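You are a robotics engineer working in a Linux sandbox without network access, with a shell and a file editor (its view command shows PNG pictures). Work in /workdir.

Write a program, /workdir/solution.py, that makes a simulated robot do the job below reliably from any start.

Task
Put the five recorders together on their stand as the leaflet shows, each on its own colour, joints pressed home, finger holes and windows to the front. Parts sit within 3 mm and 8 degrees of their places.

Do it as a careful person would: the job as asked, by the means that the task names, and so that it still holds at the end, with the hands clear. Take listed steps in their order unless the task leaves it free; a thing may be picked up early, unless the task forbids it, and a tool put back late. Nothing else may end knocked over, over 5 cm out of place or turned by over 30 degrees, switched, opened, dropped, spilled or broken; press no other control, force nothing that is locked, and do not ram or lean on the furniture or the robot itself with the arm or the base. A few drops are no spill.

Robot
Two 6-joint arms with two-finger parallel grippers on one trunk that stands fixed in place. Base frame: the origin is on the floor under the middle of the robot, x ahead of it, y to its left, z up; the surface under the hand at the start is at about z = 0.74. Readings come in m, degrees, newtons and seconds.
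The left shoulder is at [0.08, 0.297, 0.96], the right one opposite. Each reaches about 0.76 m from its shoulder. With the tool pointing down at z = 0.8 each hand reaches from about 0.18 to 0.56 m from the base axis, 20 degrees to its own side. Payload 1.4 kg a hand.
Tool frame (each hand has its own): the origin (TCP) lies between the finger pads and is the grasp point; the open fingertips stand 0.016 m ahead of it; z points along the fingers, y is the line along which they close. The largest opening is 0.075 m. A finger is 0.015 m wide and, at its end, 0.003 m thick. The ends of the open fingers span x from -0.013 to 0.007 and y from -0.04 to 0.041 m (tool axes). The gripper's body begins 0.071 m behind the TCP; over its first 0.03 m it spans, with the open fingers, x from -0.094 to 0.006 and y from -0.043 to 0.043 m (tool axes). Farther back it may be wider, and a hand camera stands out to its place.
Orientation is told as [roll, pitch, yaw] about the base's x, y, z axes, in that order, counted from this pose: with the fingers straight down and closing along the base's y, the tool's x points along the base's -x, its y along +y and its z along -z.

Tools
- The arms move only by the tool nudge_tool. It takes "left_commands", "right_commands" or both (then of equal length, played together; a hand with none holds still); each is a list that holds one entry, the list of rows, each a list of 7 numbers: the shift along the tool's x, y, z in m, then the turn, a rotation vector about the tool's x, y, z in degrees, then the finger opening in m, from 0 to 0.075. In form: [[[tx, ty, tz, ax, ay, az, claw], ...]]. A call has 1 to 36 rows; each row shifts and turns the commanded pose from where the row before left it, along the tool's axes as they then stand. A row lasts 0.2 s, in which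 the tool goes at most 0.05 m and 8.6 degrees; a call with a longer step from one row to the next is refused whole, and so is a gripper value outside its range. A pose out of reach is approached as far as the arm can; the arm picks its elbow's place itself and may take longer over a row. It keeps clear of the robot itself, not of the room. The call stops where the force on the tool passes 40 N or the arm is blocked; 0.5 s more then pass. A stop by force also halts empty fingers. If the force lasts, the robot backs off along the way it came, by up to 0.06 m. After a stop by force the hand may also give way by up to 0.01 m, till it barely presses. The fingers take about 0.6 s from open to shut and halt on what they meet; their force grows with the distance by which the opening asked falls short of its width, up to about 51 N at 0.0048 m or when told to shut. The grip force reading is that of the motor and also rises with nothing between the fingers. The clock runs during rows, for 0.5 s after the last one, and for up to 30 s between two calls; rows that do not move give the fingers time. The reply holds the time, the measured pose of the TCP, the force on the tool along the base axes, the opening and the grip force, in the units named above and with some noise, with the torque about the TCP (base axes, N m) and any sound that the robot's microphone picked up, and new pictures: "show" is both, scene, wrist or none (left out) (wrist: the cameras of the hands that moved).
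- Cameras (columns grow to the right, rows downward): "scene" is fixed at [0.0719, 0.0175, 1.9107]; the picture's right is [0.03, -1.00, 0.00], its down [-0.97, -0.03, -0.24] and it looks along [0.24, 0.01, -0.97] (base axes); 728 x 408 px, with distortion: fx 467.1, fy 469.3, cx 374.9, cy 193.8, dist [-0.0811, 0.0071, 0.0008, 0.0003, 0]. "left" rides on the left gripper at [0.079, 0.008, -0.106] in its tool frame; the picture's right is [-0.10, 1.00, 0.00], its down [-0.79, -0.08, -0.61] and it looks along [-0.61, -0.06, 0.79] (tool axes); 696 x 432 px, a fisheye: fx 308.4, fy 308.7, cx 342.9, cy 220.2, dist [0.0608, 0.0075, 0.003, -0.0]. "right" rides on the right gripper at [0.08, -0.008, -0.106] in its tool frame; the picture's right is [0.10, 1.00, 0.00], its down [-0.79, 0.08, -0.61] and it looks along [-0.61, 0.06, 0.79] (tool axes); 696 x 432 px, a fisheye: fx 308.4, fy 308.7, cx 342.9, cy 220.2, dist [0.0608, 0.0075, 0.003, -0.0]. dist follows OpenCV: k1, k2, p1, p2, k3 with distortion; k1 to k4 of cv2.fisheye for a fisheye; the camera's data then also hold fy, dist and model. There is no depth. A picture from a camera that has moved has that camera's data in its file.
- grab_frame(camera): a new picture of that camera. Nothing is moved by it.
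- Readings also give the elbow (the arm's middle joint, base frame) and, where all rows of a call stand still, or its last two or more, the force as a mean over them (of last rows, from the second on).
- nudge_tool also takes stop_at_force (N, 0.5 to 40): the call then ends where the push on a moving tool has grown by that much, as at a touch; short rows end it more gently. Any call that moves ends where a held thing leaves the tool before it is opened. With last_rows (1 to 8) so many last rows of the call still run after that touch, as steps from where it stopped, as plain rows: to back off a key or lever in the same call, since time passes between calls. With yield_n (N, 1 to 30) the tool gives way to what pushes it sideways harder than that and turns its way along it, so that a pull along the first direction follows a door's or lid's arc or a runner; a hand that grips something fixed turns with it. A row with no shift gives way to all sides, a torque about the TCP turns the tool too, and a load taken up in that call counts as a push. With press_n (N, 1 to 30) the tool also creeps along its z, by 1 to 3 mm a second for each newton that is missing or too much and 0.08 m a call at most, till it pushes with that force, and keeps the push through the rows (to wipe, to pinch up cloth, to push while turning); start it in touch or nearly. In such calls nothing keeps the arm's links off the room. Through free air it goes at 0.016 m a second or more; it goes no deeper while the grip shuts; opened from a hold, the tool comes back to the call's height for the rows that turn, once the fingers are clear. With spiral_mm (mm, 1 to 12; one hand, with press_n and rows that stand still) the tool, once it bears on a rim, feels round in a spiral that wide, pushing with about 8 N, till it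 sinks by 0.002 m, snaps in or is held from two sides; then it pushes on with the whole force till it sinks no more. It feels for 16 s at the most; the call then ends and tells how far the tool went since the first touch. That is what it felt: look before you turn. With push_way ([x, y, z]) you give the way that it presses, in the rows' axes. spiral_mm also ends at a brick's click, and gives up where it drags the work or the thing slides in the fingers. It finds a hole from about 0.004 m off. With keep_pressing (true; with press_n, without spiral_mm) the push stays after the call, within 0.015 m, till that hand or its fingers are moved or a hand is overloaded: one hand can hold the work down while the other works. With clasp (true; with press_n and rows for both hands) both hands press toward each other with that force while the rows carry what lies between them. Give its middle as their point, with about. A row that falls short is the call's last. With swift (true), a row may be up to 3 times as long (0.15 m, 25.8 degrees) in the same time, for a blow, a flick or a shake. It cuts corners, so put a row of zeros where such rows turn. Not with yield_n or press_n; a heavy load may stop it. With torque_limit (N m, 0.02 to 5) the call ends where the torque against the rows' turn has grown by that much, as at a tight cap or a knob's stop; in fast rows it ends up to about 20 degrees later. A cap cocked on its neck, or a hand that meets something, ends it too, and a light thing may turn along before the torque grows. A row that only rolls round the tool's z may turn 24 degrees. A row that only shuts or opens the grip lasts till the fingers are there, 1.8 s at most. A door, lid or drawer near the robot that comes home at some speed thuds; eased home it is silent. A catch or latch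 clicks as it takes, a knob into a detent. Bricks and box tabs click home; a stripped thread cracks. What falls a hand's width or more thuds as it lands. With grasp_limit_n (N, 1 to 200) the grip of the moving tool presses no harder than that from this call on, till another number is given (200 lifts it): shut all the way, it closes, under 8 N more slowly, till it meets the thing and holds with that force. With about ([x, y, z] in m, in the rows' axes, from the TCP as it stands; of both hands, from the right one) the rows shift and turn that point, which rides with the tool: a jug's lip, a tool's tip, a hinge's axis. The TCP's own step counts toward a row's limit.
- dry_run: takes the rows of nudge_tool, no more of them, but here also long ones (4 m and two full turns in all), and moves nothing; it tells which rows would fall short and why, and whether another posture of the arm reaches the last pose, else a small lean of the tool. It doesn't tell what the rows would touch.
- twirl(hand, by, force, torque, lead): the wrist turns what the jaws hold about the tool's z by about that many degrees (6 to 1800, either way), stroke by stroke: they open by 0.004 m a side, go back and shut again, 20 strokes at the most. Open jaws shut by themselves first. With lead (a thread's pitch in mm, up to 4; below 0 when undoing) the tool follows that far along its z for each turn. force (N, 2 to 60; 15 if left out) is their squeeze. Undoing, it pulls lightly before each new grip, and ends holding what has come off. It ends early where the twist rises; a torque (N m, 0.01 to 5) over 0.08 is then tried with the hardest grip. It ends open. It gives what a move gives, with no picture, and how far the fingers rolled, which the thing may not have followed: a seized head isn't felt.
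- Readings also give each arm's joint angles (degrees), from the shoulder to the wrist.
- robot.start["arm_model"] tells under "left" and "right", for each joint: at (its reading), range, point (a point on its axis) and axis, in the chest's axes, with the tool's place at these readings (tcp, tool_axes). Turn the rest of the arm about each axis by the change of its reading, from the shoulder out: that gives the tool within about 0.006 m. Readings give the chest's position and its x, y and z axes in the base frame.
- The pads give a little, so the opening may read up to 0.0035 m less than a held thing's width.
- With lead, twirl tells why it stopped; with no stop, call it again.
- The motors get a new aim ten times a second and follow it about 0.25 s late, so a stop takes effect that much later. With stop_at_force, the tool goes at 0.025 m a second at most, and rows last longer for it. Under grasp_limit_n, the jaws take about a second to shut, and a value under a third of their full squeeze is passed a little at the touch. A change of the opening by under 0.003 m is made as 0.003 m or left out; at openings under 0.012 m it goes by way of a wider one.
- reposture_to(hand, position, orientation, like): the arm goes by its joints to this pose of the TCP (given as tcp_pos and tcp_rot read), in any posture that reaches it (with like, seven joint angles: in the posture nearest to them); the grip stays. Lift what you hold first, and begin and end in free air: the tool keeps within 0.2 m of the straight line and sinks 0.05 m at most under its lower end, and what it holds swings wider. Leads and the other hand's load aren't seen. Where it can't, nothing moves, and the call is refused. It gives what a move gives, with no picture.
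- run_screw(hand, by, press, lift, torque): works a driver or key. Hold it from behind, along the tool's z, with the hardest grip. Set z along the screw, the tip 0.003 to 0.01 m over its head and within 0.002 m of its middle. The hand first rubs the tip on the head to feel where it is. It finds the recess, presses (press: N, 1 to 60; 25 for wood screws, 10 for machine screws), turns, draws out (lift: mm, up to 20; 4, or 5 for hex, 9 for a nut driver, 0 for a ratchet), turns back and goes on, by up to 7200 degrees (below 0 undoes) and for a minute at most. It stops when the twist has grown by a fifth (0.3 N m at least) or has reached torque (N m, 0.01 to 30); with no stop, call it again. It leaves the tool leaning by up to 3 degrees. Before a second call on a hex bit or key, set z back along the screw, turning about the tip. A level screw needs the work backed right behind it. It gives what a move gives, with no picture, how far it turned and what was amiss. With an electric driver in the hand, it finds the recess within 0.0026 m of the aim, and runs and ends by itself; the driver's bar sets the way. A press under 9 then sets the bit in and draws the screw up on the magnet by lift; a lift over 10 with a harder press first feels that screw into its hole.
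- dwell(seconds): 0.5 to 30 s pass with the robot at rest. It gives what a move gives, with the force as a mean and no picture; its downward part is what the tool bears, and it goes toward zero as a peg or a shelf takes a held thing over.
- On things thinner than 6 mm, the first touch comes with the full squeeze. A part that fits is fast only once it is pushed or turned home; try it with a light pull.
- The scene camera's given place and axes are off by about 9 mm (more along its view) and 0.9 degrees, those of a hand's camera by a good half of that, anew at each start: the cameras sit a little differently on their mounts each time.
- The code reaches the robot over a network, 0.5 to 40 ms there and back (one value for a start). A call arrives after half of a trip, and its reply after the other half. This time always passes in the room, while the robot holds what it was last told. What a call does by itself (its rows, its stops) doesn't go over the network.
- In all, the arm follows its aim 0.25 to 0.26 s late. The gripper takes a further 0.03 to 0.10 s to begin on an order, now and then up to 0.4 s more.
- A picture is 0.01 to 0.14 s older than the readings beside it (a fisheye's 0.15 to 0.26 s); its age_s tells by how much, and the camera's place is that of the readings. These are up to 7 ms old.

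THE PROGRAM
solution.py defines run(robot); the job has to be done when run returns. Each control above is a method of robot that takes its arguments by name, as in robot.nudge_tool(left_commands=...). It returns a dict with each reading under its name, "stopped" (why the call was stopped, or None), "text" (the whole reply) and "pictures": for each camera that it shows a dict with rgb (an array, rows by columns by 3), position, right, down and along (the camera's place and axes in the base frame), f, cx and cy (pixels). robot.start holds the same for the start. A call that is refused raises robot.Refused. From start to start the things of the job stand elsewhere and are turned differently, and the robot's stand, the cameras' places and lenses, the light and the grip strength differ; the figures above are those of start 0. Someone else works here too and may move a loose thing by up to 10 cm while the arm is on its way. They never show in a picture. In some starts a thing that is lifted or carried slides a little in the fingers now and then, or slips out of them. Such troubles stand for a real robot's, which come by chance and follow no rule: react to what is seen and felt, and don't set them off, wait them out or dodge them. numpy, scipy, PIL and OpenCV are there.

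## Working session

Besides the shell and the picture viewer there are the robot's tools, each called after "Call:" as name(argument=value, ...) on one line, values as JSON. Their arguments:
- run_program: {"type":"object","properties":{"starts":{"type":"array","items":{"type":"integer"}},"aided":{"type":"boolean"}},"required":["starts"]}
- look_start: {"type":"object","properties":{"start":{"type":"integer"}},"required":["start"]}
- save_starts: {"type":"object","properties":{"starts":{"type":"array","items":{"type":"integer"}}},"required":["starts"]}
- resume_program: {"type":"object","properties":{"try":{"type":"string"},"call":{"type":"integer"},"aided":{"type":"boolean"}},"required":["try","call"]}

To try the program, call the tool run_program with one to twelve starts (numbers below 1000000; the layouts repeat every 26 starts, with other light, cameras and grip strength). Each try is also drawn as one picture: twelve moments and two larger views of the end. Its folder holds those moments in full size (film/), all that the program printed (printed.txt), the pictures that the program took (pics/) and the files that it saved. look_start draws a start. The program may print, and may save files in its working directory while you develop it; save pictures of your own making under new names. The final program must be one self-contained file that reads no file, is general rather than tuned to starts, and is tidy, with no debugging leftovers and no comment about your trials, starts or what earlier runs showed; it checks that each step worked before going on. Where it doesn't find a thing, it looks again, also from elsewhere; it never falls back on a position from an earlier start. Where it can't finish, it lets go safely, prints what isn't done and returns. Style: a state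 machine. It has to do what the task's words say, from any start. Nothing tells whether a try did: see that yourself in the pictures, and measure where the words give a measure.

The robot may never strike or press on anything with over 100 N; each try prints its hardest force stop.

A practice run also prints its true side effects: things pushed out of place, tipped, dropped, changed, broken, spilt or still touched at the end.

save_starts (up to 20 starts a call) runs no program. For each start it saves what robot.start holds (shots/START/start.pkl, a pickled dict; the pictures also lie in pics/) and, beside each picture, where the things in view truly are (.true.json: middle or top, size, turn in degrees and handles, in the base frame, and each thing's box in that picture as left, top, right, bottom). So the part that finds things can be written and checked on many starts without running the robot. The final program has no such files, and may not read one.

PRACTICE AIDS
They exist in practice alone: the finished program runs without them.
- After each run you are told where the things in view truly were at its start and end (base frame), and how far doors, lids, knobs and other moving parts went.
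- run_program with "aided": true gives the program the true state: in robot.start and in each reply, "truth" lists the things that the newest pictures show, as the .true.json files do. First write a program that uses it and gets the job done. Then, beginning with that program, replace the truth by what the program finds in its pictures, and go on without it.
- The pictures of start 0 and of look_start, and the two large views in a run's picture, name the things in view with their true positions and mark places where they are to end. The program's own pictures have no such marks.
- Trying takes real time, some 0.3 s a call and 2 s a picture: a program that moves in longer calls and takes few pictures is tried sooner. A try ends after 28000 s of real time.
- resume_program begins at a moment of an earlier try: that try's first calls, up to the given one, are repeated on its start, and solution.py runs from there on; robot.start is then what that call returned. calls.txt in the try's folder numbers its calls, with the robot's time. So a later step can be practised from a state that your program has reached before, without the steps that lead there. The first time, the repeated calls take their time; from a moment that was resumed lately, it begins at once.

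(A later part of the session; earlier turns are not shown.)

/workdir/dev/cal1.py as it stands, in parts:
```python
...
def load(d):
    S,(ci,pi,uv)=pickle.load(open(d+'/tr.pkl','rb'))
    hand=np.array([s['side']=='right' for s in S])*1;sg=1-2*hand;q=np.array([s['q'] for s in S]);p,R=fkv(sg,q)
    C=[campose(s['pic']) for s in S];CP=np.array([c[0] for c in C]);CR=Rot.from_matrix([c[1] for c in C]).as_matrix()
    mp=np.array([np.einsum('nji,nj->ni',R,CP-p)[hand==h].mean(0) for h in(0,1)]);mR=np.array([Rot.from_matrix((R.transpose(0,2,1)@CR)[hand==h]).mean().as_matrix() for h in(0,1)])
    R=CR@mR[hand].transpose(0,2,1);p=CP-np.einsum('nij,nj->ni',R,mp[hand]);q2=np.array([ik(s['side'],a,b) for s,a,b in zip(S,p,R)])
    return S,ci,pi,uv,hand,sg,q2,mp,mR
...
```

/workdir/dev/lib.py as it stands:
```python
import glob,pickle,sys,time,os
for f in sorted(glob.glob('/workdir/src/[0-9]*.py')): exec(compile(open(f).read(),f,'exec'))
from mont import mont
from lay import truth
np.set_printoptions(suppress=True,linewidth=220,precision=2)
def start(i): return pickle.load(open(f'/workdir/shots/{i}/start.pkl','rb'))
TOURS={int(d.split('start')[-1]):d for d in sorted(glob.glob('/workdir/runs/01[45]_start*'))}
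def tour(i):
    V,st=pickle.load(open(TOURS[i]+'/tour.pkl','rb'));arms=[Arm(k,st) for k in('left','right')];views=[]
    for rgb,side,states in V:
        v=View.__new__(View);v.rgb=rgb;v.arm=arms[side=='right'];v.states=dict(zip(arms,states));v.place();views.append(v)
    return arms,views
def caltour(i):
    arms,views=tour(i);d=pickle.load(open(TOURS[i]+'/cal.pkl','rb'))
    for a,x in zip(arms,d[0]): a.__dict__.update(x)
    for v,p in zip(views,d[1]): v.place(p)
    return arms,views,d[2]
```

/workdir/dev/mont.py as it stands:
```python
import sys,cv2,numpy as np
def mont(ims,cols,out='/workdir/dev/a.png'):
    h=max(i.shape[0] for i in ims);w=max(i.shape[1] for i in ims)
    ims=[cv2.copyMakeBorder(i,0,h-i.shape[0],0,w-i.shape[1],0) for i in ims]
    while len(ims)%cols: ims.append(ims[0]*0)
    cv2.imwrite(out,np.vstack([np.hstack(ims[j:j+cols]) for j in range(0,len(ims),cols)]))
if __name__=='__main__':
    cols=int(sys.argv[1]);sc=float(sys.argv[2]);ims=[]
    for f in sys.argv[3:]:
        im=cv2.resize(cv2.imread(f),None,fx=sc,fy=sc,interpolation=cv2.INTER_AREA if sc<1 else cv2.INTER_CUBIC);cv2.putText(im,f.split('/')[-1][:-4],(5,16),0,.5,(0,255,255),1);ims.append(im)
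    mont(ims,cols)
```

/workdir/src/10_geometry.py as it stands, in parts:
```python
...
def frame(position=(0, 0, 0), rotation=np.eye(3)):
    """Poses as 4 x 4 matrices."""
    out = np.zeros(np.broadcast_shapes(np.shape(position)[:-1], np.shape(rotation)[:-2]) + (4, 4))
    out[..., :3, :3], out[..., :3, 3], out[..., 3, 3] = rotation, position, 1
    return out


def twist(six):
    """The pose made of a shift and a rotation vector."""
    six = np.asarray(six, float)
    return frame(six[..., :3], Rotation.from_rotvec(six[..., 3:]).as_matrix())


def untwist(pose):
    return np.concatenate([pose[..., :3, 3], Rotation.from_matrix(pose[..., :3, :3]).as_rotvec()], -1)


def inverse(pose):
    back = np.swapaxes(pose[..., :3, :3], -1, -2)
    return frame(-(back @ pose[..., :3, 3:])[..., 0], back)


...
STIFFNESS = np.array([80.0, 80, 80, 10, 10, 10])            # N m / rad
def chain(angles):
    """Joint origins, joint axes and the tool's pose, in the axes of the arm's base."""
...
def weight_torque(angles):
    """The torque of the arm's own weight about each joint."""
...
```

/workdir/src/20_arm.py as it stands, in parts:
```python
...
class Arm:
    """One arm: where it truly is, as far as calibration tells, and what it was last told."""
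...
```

View /workdir/dev/a.png

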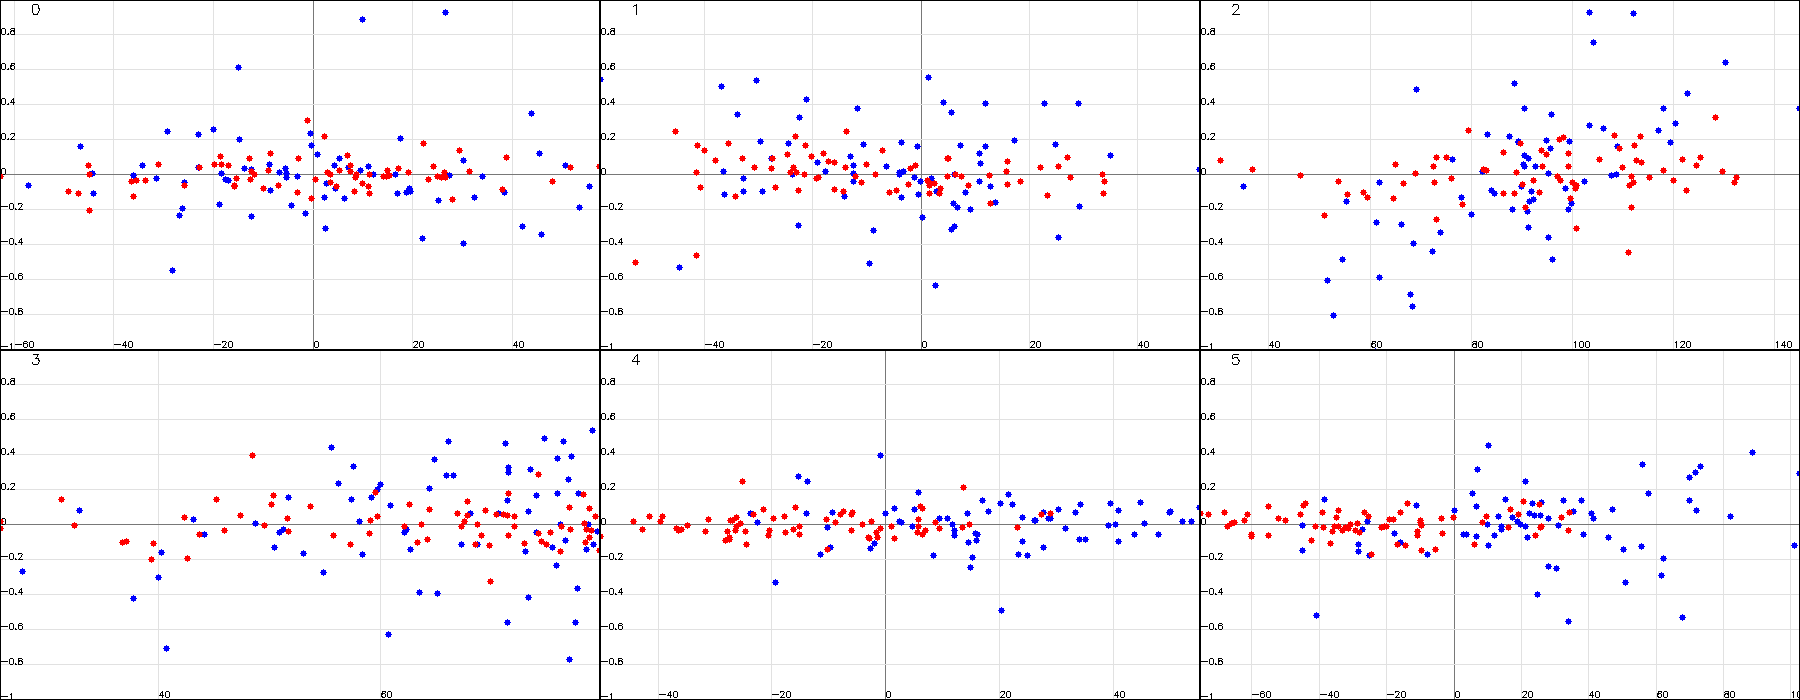

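```bash
cd /workdir/dev; cat > t5.py <<'E'
from lib import *
from scipy.optimize import least_squares
for i in (0,2,6,24):
    st=start(i)
    for s in('left','right'):
        A=Arm(s,st);O,_,T=chain(A.aim);print(i,s,(st[s+'_tcp_pos']-A.shoulder-T[:3,3])*1e3,(st[s+'_elbow']-A.shoulder-O[2])*1e3,untwist(A.mount)*1e3)
q,tq,C,n,D=pickle.load(open('dense24.pkl','rb'))
for h in(0,1):
    m=(n>80)&(np.arange(140)%2==h);Q,TQ,CC=q[m],tq[m],C[m];d=D[h];print(m.sum())
    def res(x):
        a=Q+d['offset']+x[:6]-FLEX*TQ-BACKLASH*np.tanh(TQ/.1);T=d['base']@twist(x[6:12])@chain(a)[2]@d['mount']@twist(x[12:18])
        e=untwist(inverse(T)@CC).reshape(-1,2,3)@T[:,:3,:3].transpose(0,2,1);return e.reshape(-1,6)*([1e3]*3+[573]*3)
    r=least_squares(lambda x:np.r_[res(x).ravel(),x*10],np.zeros(18));e=res(r.x);print(e.std(0))
    Qs=(Q-Q.mean(0))/Q.std(0);g=weight_torque(Q);L=(TQ+g)/STIFFNESS
    F={'lin':Qs,'lead':np.c_[Qs,L],'quad':np.c_[Qs,np.array([Qs[:,a]*Qs[:,b] for a in range(6) for b in range(a,6)]).T]}
    for k,f in F.items():
        f=np.c_[f,np.ones(len(f))];rr=e-f@np.linalg.lstsq(f,e,rcond=None)[0];print(k,np.sqrt((rr**2).sum(0)/(len(f)-f.shape[1])))
    for k in np.argsort(-np.linalg.norm(e,axis=1))[:5]: print(e[k].round(1),np.degrees(Q[k]).round(),np.degrees(L[k]).round(1))
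E
python3 t5.py
```

```text
0 left [-0.07  0.03 -0.24] [-0.52  0.47  0.18] [  78.24    7.69 -106.46 -494.14 -547.39 1602.42]
0 right [-0.21  0.06 -0.14] [ 0.42  0.45 -0.01] [  79.25   -7.91 -106.87 -531.38 -483.41 1416.4 ]
2 left [ 0.01 -0.06 -0.08] [-0.04 -0.05  0.26] [  78.27    7.66 -106.46 -494.75 -546.57 1602.69]
2 right [ 0.06 -0.14  0.03] [ 0.03  0.1  -0.48] [  79.24   -8.15 -107.04 -532.39 -482.75 1416.71]
6 left [ 0.01 -0.12 -0.06] [-0.29  0.05  0.66] [  78.35    7.83 -106.54 -495.82 -546.9  1601.58]
6 right [-0.11 -0.02 -0.09] [0.36 0.41 0.07] [  79.25   -8.15 -106.95 -532.99 -483.13 1414.93]
24 left [ 0.05  0.04 -0.18] [ 0.1   0.41 -0.32] [  78.42    7.64 -106.42 -495.44 -547.79 1601.34]
24 right [-0.11 -0.06 -0.16] [-0.19  0.22 -0.29] [  79.15   -8.24 -107.03 -532.39 -484.02 1415.25]
70
[1.55 0.97 0.69 0.85 1.42 1.48]
lin [1.44 0.86 0.51 0.87 1.39 1.23]
lead [1.42 0.83 0.48 0.87 1.36 1.24]
quad [1.11 0.69 0.42 0.63 0.99 0.84]
[-7.3  4.6  1.2 -0.4  5.7  5.8] [-15.  30.  26.  76.  21.  22.] [-0.5  2.3 -2.8  2.2 -0.7 -0.5]
[-7.7  4.7  1.3  0.3  3.6  5. ] [10. 34. 30. 75. 34. 10.] [-0.6 -1.9 -0.5 -0.2 -1.  -0.6]
[-4.5 -0.2  0.9  2.8 -4.3  6.2] [ 27. -45.  96.  76.  20.   7.] [ 0.9  0.2  0.4  1.4 -0.1 -0. ]
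[ 0.6 -0.7 -0.8 -0.7  3.2  0. ] [-36. -59. 145.  41. -24. -45.] [ 0.2 -0.7  1.1 -1.3 -0.8 -0.4]
[ 1.3  0.3 -0.4 -1.1 -2.   2.3] [ 39. -29. 106.  77.  50.  68.] [-0.2 -0.1  0.5  1.3  1.  -0.3]
70
[0.38 0.32 0.38 0.62 1.06 0.73]
lin [0.34 0.31 0.37 0.61 0.96 0.66]
lead [0.33 0.28 0.37 0.57 0.94 0.65]
quad [0.31 0.24 0.32 0.58 0.76 0.66]
[-1.3  0.7 -0.2 -2.4 -3.6  0.3] [-36. -41.  99.  78. -27.  -6.] [-0.  -0.2 -1.3  1.4 -1.   0.8]
[ 0.7  0.3 -0.4  1.   2.6  2.5] [  2. -45. 122.  64.  -3.  -4.] [ 0.1 -0.1  0.6 -1.3  1.2  1.2]
[ 0.3  0.5 -1.1 -2.4 -2.4 -0.5] [-63. -53. 128.  70. -43. -14.] [-0.6 -0.1  0.5  1.7 -1.1  0.7]
[ 0.7 -0.1  1.3 -0.   3.1 -0.6] [-31. -14. 111.  48. -25. -10.] [ 0.3  1.   0.6 -1.1  1.1  0.6]
[ 0.1  0.5  0.3 -0.6 -0.   2.9] [ -1. -24. 101.  68. -23. -34.] [ 0.  -0.7 -1.4  1.1 -1.   1.1]
```

```bash
cd /workdir/dev; cat > t6.py <<'E'
from lib import *
from scipy.optimize import least_squares
q,tq,C,n,D=pickle.load(open('dense24.pkl','rb'))
for h in(0,1):
    m=(np.arange(140)%2==h);Q,TQ,CC=q[m],tq[m],C[m];d=D[h]
    Tt=CC@inverse(d['mount']);Tr=frame(d['shoulder'])@chain(Q)[2];e=(Tt-Tr)[:,:3,3]*1e3;print('tcp err',e.mean(0),e.std(0),untwist(inverse(frame(d['shoulder']))@d['base'])*([1e3]*3+[57.3]*3))
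    def res(x,extra):
        a=Q+d['offset']+x[:6]-FLEX*TQ-BACKLASH*np.tanh(TQ/.1)+extra(x[18:]);T=d['base']@twist(x[6:12])@chain(a)[2]@d['mount']@twist(x[12:18])
        e=untwist(inverse(T)@CC).reshape(-1,2,3)@T[:,:3,:3].transpose(0,2,1);return e.reshape(-1,6)*([1e3]*3+[573]*3)
    M={'none':(0,lambda x:0)}
    for k in(1,2,3,4,6): M['harm%d'%k]=(12,lambda x,k=k:x[:6]*np.sin(k*Q)+x[6:]*np.cos(k*Q))
    M['prev']=(6,lambda x:x*(Q-np.roll(Q,1,0)));M['sgn']=(6,lambda x:x*np.sign(Q-np.roll(Q,1,0)));M['time']=(6,lambda x:x*np.linspace(-1,1,70)[:,None])
    for name,(k,f) in M.items():
        r=least_squares(lambda x:np.r_[res(x,f).ravel(),x*10],np.zeros(18+k),loss='soft_l1');e=res(r.x,f);print(name,e.std(0),np.median(abs(e),0)*1.48)
        if name=='none': e0=e
    if h==0:
        for k in np.argsort(-np.linalg.norm(e0,axis=1))[:9]: print(k,n[m][k],e0[k].round(1),np.degrees(Q[k]).round(),Tr[k,:3,3],((Tt-Tr)[k,:3,3]*1e3).round())
        print(np.sort(np.linalg.norm((Tt-Tr)[:,:3,3]*1e3,axis=1)).round()[::-1])
E
python3 t6.py
```

```text
tcp err [-16.91   4.09  -6.61] [3.51 8.4  4.53] [-0.  0. -0.  0.  0. -0.]
none [1.64 0.96 0.62 0.83 1.42 1.5 ] [0.45 0.53 0.67 0.76 1.08 0.7 ]
harm1 [1.6  0.94 0.58 0.87 1.24 1.36] [0.47 0.44 0.59 0.68 0.76 0.67]
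harm2 [1.6  0.95 0.57 0.86 1.26 1.37] [0.47 0.45 0.59 0.67 0.78 0.55]
harm3 [1.61 0.95 0.58 0.84 1.26 1.41] [0.45 0.45 0.61 0.65 0.84 0.71]
harm4 [1.63 0.96 0.61 0.82 1.27 1.42] [0.45 0.42 0.67 0.66 0.82 0.76]
harm6 [1.65 0.97 0.64 0.78 1.28 1.43] [0.47 0.5  0.63 0.71 0.83 0.82]
prev [1.63 0.99 0.6  0.87 1.38 1.44] [0.44 0.47 0.65 0.89 0.94 0.6 ]
sgn [1.63 0.96 0.6  0.87 1.4  1.47] [0.42 0.5  0.71 0.86 0.95 0.7 ]
time [1.6  0.94 0.63 0.83 1.4  1.46] [0.51 0.52 0.62 0.77 1.09 0.82]
1 430 [-8.2  5.1  0.6 -0.5  5.7  6.1] [-15.  30.  26.  76.  21.  22.] [0.5  0.14 1.19] [-21.  16. -13.]
4 387 [-8.6  4.9  0.8  0.3  3.6  5.3] [10. 34. 30. 75. 34. 10.] [0.54 0.3  1.15] [-23.   9. -12.]
47 238 [-5.7 -0.8  0.6  3.  -4.3  6.5] [ 27. -45.  96.  76.  20.   7.] [0.21 0.32 1.17] [-22.  -4.  -8.]
3 101 [-2.8  0.5 -0.7 -1.  -0.3  1.9] [ 44.  51.  35.  77.  55. 102.] [0.52 0.59 1.01] [-18.  -8. -11.]
64 370 [ 0.7  0.  -0.3 -1.1 -2.   2.5] [ 39. -29. 106.  77.  50.  68.] [0.27 0.34 1.11] [-15.  -6.  -5.]
32 245 [ 0.1 -0.4 -0.6 -0.5  3.2  0.4] [-36. -59. 145.  41. -24. -45.] [0.25 0.21 1.01] [-10.  12. -11.]
45 253 [ 0.4  0.5 -1.  -0.9 -0.3  2.9] [-20. -30.  90.  73.  12. -18.] [0.24 0.18 1.17] [-13.  10.  -9.]
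67 325 [ 0.8 -0.1 -1.4 -0.9  1.8 -1.7] [-23. -33. 130.  38.  -1.  21.] [0.31 0.21 1.01] [-16.  11. -10.]
51 291 [ 0.   0.5 -0.5 -0.7 -3.  -0.1] [12. 12. 53. 68. 33.  3.] [0.47 0.3  1.2 ] [-14.   0. -11.]
[29. 27. 24. 24. 24. 23. 23. 23. 23. 23. 23. 23. 22. 22. 22. 22. 22. 22. 22. 22. 22. 22. 22. 22. 22. 22. 22. 22. 22. 21. 21. 21. 21. 21. 21. 21. 21. 21. 21. 21. 21. 21. 21. 21. 20. 20. 20. 20. 20. 20. 20. 20. 20. 20.
 20. 20. 20. 19. 19. 19. 19. 19. 19. 19. 18. 18. 18. 18. 17. 17.]
tcp err [-5.77  2.88 -5.7 ] [1.46 2.55 2.64] [ 0. -0. -0.  0.  0.  0.]
none [0.38 0.32 0.38 0.63 1.05 0.74] [0.36 0.31 0.36 0.47 0.91 0.61]
harm1 [0.36 0.3  0.38 0.65 0.87 0.67] [0.32 0.29 0.43 0.5  0.5  0.57]
harm2 [0.36 0.3  0.38 0.64 0.86 0.68] [0.33 0.3  0.39 0.47 0.56 0.59]
harm3 [0.37 0.3  0.39 0.6  0.85 0.69] [0.36 0.3  0.38 0.45 0.49 0.6 ]
harm4 [0.38 0.31 0.4  0.56 0.87 0.68] [0.35 0.29 0.36 0.48 0.51 0.64]
harm6 [0.38 0.32 0.4  0.58 0.97 0.73] [0.31 0.28 0.41 0.44 0.84 0.66]
prev [0.35 0.3  0.37 0.65 1.   0.72] [0.32 0.32 0.36 0.48 0.73 0.55]
sgn [0.37 0.31 0.39 0.61 0.94 0.73] [0.32 0.29 0.39 0.48 0.74 0.54]
time [0.38 0.32 0.38 0.63 1.05 0.71] [0.32 0.28 0.38 0.49 0.92 0.62]
```

```bash
cd /workdir; ls; ls src dev runs; wc -l src/*.py
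```

```text
dev
pics
runs
shots
solution.py
src
start0
dev:
a.png
a.txt
arm_exp.py
b.txt
base0.py
base1.py
base2.py
cal0.py
cal1.py
cal2.py
cal3.py
cal4.py
cal_exp.py
dense24.pkl
exp10.py
exp3.py
exp4.py
exp5.py
exp6.py
exp7.py
exp8.py
exp9.py
id1.py
id2.py
id3.py
kin0.py
kin1.py
lay.png
lay.py
lib.py
mk.sh
mkcal0.py
mkcal1.py
mont.py
plot.py
poses.py
sfm.py
sheet.py
sheet0.png
sheet1.png
sheet2.png
t5.py
t6.py
t_cal.py
t_cal2.py
t_cal3.py
t_cal4.py
tri.py
tri2.py
v6.py
view1.py
view2.py
view3.py
view4.py
view5.py

runs:
002_start1
004_start0
005_start0
006_start0
006_start2
007_start0
008_start0
009_start0
010_start0
011_start0
012_start0
013_start0
014_start1
015_start0
015_start11
015_start13
015_start18
015_start20
015_start21
015_start22
015_start24
015_start4
015_start6
015_start9
016_start24

src:
00_head.py
10_geometry.py
20_arm.py
25_rig.py
30_view.py
35_calibration.py
    9 src/00_head.py
  119 src/10_geometry.py
  141 src/20_arm.py
   89 src/25_rig.py
   65 src/30_view.py
  116 src/35_calibration.py
  539 total
```

```bash
cd /workdir; cat src/00_head.py src/10_geometry.py src/20_arm.py
```

```text
"""Puts five recorders together on their stand."""
import itertools
from dataclasses import dataclass

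import cv2
import numpy as np
from scipy import sparse
from scipy.sparse.csgraph import connected_components
from scipy.spatial.transform import Rotation


# ------------------------------------------------------------------ geometry

X, Y, Z = np.eye(3)
DEG = np.pi / 180
TABLE = 0.74


def unit(v):
    return v / (np.linalg.norm(v, axis=-1, keepdims=True) + 1e-12)


def wrap(angle):
    return (angle + np.pi) % (2 * np.pi) - np.pi


def turn(axis, angle):
    """Rotation matrices about the x, y or z axis (0, 1, 2)."""
    cos, sin = np.cos(angle), np.sin(angle)
    i, j = (axis + 1) % 3, (axis + 2) % 3
    out = np.zeros(np.shape(angle) + (3, 3))
    out[..., axis, axis] = 1
    out[..., i, i] = out[..., j, j] = cos
    out[..., i, j], out[..., j, i] = -sin, sin
    return out


def frame(position=(0, 0, 0), rotation=np.eye(3)):
    """Poses as 4 x 4 matrices."""
    out = np.zeros(np.broadcast_shapes(np.shape(position)[:-1], np.shape(rotation)[:-2]) + (4, 4))
    out[..., :3, :3], out[..., :3, 3], out[..., 3, 3] = rotation, position, 1
    return out


def twist(six):
    """The pose made of a shift and a rotation vector."""
    six = np.asarray(six, float)
    return frame(six[..., :3], Rotation.from_rotvec(six[..., 3:]).as_matrix())


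def untwist(pose):
    return np.concatenate([pose[..., :3, 3], Rotation.from_matrix(pose[..., :3, :3]).as_rotvec()], -1)


def inverse(pose):
    back = np.swapaxes(pose[..., :3, :3], -1, -2)
    return frame(-(back @ pose[..., :3, 3:])[..., 0], back)


def carry(pose, points):
    """Points given in a pose's axes, told in the axes that the pose is told in."""
    points = np.asarray(points, float)
    if points.ndim == 1:
        return pose[..., :3, :3] @ points + pose[..., :3, 3]
    return points @ np.swapaxes(pose[..., :3, :3], -1, -2) + pose[..., None, :3, 3]


def hand_axes(heading, lean, roll=0.0):
    """Tool axes for fingers that lean from straight down towards a heading."""
    return turn(2, heading) @ turn(1, np.pi - lean) @ turn(2, roll)


# ---------------------------------------------------------------- kinematics

LINKS = np.array([[0, 0, 0], [0.02, 0, 0], [0, 0, 0.264], [-0.06, 0, 0.245],
                  [0, 0, 0.0737], [0, 0, 0], [0.0439, 0, 0.1665]])
JOINT_AXES = (2, 1, 1, 1, 0, 2)
JOINT_LOW = np.array([-148, -88, 16, -88, -88, -118]) * DEG
JOINT_HIGH = np.array([148, 118, 175, 88, 88, 118]) * DEG
STIFFNESS = np.array([80.0, 80, 80, 10, 10, 10])            # N m / rad


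def chain(angles):
    """Joint origins, joint axes and the tool's pose, in the axes of the arm's base."""
    rotation, point = np.eye(3), np.zeros(np.shape(angles)[:-1] + (3,))
    origins, axes = [], []
    for joint, axis in enumerate(JOINT_AXES):
        point = point + rotation @ LINKS[joint]
        rotation = rotation @ turn(axis, angles[..., joint])
        origins.append(point)
        axes.append(rotation[..., axis])
    return np.stack(origins, -2), np.stack(axes, -2), frame(point + rotation @ LINKS[6], rotation)


def joint_angles(tool):
    """The angles that give a tool pose in the axes of the arm's base; nan where out of reach."""
    wrist = carry(tool, -LINKS[6])
    swing = np.arctan2(wrist[..., 1], wrist[..., 0])
    local = turn(2, -swing) @ tool[..., :3, :3]
    pitch = np.arctan2(local[..., 0, 2], local[..., 2, 2]) % (2 * np.pi)
    out = np.hypot(wrist[..., 0], wrist[..., 1]) - LINKS[1, 0] - LINKS[4, 2] * np.sin(pitch)
    up = wrist[..., 2] - LINKS[4, 2] * np.cos(pitch)
    upper, fore = LINKS[2, 2], np.linalg.norm(LINKS[3])
    with np.errstate(invalid="ignore"):
        bend = np.arccos((out ** 2 + up ** 2 - upper ** 2 - fore ** 2) / (2 * upper * fore))
    shoulder = np.arctan2(out, up) - np.arctan2(fore * np.sin(bend), upper + fore * np.cos(bend))
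    elbow = bend + np.arctan2(-LINKS[3, 0], LINKS[3, 2])
    return np.stack([swing, shoulder, elbow, pitch - shoulder - elbow,
                     np.arcsin(np.clip(-local[..., 1, 2], -1, 1)),
                     np.arctan2(local[..., 1, 0], local[..., 1, 1])], -1)


def joint_margin(angles):
    """How far the nearest joint is from its limit; negative where out of reach."""
    return np.nan_to_num(np.minimum(angles - JOINT_LOW, JOINT_HIGH - angles), nan=-1.0).min(-1)


def weight_torque(angles):
    """The torque of the arm's own weight about each joint."""
    origins, axes, tool = chain(angles)
    at, ahead = np.moveaxis(origins, -2, 0), tool[..., :3, 2]
    masses = [(1.47, (at[1] + at[2]) / 2), (0.98, (at[2] + at[3]) / 2), (0.47, 0.3 * at[3] + 0.7 * at[4]),
              (0.40, at[4] + 0.02 * ahead), (0.70, at[4] + 0.075 * ahead)]
    torque = np.zeros(np.shape(angles))
    for link, (mass, middle) in enumerate(masses, 2):
        moment = np.cross(middle[..., None, :] - origins, -9.81 * mass * Z)
        torque[..., :link] += (moment * axes).sum(-1)[..., :link]
    return torque


# ---------------------------------------------------------------------- arms

FLEX = np.array([0.04, 0.053, 0.038, 0.21, 0.3, 0.25]) * DEG      # per N m, between motor and link
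BACKLASH = np.array([0.17, 0.08, 0.05, 0.06, 0.11, 0.06]) * DEG
FRICTION = np.array([0.45, 0.65, 1.05, 1.05, 0.9, 0.9]) * DEG     # lead at which a joint slides
FRICTION_BY_LOAD = np.array([0, 0.1, 0, 0.2, 0, 0]) * DEG         # per N m
ROW_SHIFT, ROW_TURN, ROWS = 0.045, 8 * DEG, 36
AJAR = 0.014                                                      # opening that hides least from the camera


def hand_model():
    """The hand as groups of balls (x, y, z, radius), with the side to which each group opens."""
    ribs = [(0.0135, -0.005, 0.0015, 2), (0.006, -0.012, 0.003, 2), (-0.003, -0.020, 0.004, 3),
            (-0.013, -0.029, 0.0055, 4), (-0.025, -0.040, 0.007, 4), (-0.040, -0.058, 0.0095, 5),
            (-0.061, -0.092, 0.013, 6)]
    finger = np.array([(x, radius, z, radius) for z, back, radius, count in ribs
                       for x in np.linspace(back + 0.8 * radius, 0.0065 - 0.6 * radius, count)])
    rails = [(x, y, -0.089, 0.021) for x in (-0.079, -0.044, -0.009) for y in (-0.033, -0.011, 0.011, 0.033)]
    motor = [(-0.044, 0, z, 0.036) for z in (-0.125, -0.15, -0.175, -0.195)]
    camera = [(x, 0, -0.118, 0.011) for x in (0, 0.02, 0.04, 0.06)] + [(0.083, 0, -0.115, 0.025)]
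    return [(finger, 1), (finger * [1, -1, 1, 1], -1), (np.array(rails), 0), (np.array(motor), 0),
            (np.array(camera), 0)]


HAND = np.vstack([balls for balls, _ in hand_model()])
HAND_SIDE = np.concatenate([[side] * len(balls) for balls, side in hand_model()])
LIMB_STEPS = np.linspace(0, 1, 6)[:, None]
ARM_RADII = np.concatenate([HAND[:, 3], [0.042] * 2, [0.052] * 6, [0.045] * 6])
ARM_GROUPS = np.repeat(np.arange(8), [len(balls) for balls, _ in hand_model()] + [2, 6, 6])


class Arm:
    """One arm: where it truly is, as far as calibration tells, and what it was last told."""

    def __init__(self, side, start):
        self.side, self.sign = side, 1 if side == "left" else -1
        self.shoulder = np.array([0.06, 0.3 * self.sign, 0.96])
        self.base = frame(self.shoulder)
        self.offset, self.flex, self.backlash = np.zeros(6), FLEX, BACKLASH
        self.aim = self.plain_angles(start["arm_model"][side]["at"])
        self.opening = start[side + "_grip_width"]
        self.extra_lead = np.zeros((2, 6))                        # learnt, for falling and rising angles
        picture = start["pictures"][side]
        axes = Rotation.from_matrix(np.column_stack([picture[k] for k in ("right", "down", "along")]))
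        self.mount = inverse(self.pose(self.aim)) @ frame(picture["position"], axes.as_matrix())
        self.lens = np.array([picture["f"], picture["fy"], picture["cx"], picture["cy"], *picture["dist"][:3]])
        self.read(start)

    def plain_angles(self, degrees):
        angles = np.array(degrees)[[0, 1, 3, 4, 5, 6]] * DEG - [0, 0, 0, 0, np.pi / 2, 0]
        return angles * [-self.sign, 1, 1, 1, -self.sign, -self.sign]

    def read(self, reply):
        """Takes in a reply; the tool's and the elbow's places sharpen the rounded joint readings."""
        rough = self.plain_angles(reply[self.side + "_joint angles"])
        origins, axes, tool = chain(rough)
        rates = np.vstack([np.cross(axes, tool[:3, 3] - origins).T,
                           np.cross(axes, origins[2] - origins).T * [1, 1, 0, 0, 0, 0], 0.2 * np.eye(6)])
        gaps = np.r_[reply[self.side + "_tcp_pos"] - self.shoulder - tool[:3, 3],
                     reply[self.side + "_elbow"] - self.shoulder - origins[2], np.zeros(6)]
        self.reading = rough + np.linalg.lstsq(rates, gaps, rcond=None)[0]
        self.width = reply[self.side + "_grip_width"]

    @property
    def torque(self):
        return STIFFNESS * (self.aim - self.reading) - weight_torque(self.reading)

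    def link_shift(self, torque):
        """How far the links stand from what the motors read."""
        return self.offset - self.flex * torque - self.backlash * np.tanh(torque / 0.1)

    @property
    def angles(self):
        return self.reading + self.link_shift(self.torque)

    @property
    def tool(self):
        return self.pose(self.angles)

    def pose(self, angles):
        return self.base @ chain(angles)[2]

    def solve(self, tool):
        return joint_angles(inverse(self.base) @ tool)

    def rates(self, angles, point):
        """How fast a point that rides with the tool moves with each joint (3 x 6)."""
        origins, axes, _ = chain(angles)
        return np.swapaxes(np.cross(axes @ self.base[:3, :3].T, point[..., None, :] - carry(self.base, origins)), -1, -2)

    def balls(self, angles, opening):
        """Middles of the balls that enclose hand and arm."""
        origins, _, tool = chain(angles)
        at = np.moveaxis(origins[..., None, :], -3, 0)
        hand = carry(tool, HAND[:, :3] + np.outer(HAND_SIDE, Y) * opening / 2)
        limbs = [at[3], (at[3] + at[4]) / 2, at[2] + (at[3] - at[2]) * LIMB_STEPS * 0.85,
                 at[1] + (at[2] - at[1]) * LIMB_STEPS]
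        return carry(self.base, np.concatenate([hand] + limbs, -2))

    def lead(self, angles, way):
        """How far the aim must run ahead for each joint to slide (way = 1 or -1) or to rest (between)."""
        friction = FRICTION + FRICTION_BY_LOAD * np.abs(weight_torque(angles))
        return self.extra_lead.mean(0) + way * (friction + np.diff(self.extra_lead, axis=0)[0] / 2)

    def aim_at(self, angles, lead):
        return angles - self.link_shift(STIFFNESS * lead - weight_torque(angles)) + lead

    def aims_along(self, path):
        """Aims that draw the joints along a path in spite of their friction."""
        at, aims = self.angles, []
        middle = self.lead(at, 0)
        way = np.clip((self.aim - self.reading - middle) / (self.lead(at, 1) - middle), -0.7, 0.7)
        for angles in path:
            moves = np.abs(angles - at) > 0.06 * DEG
            way, at = np.where(moves, np.sign(angles - at), way), np.where(moves, angles, at)
            aims.append(self.aim_at(at, self.lead(at, way)))
        return aims

    def aim_to_push(self, angles, force):
        """The aim at which the tool stays where it is and exerts a force."""
        torque = force @ self.rates(angles, self.pose(angles)[..., :3, 3])
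        return self.aim_at(angles, self.lead(angles, 0) + torque / STIFFNESS)

    def learn_lead(self, last_stretch):
        """Learns from the lead that is left after a free move."""
        way = np.sign(last_stretch)
        surprise = np.clip(self.aim - self.reading - self.lead(self.angles, way), -0.6 * DEG, 0.6 * DEG)
        self.extra_lead[(way > 0) * 1, np.arange(6)] += 0.25 * surprise * (np.abs(last_stretch) > 2 * DEG)

    def rows(self, aims):
        """Rows for nudge_tool that lead the command through these aims, and the aim after each row."""
        stations = [self.aim]
        for aim in aims:
            step = untwist(inverse(chain(stations[-1])[2]) @ chain(aim)[2])
            count = int(max(np.linalg.norm(step[:3]) / ROW_SHIFT, np.linalg.norm(step[3:]) / ROW_TURN)) + 1
            stations += list(np.linspace(stations[-1], aim, count + 1)[1:])
        tools = chain(np.array(stations))[2]
        steps = untwist(inverse(tools[:-1]) @ tools[1:]) / [1, 1, 1, DEG, DEG, DEG]
        return [step + [float(self.opening)] for step in steps.tolist()], stations[1:]
```

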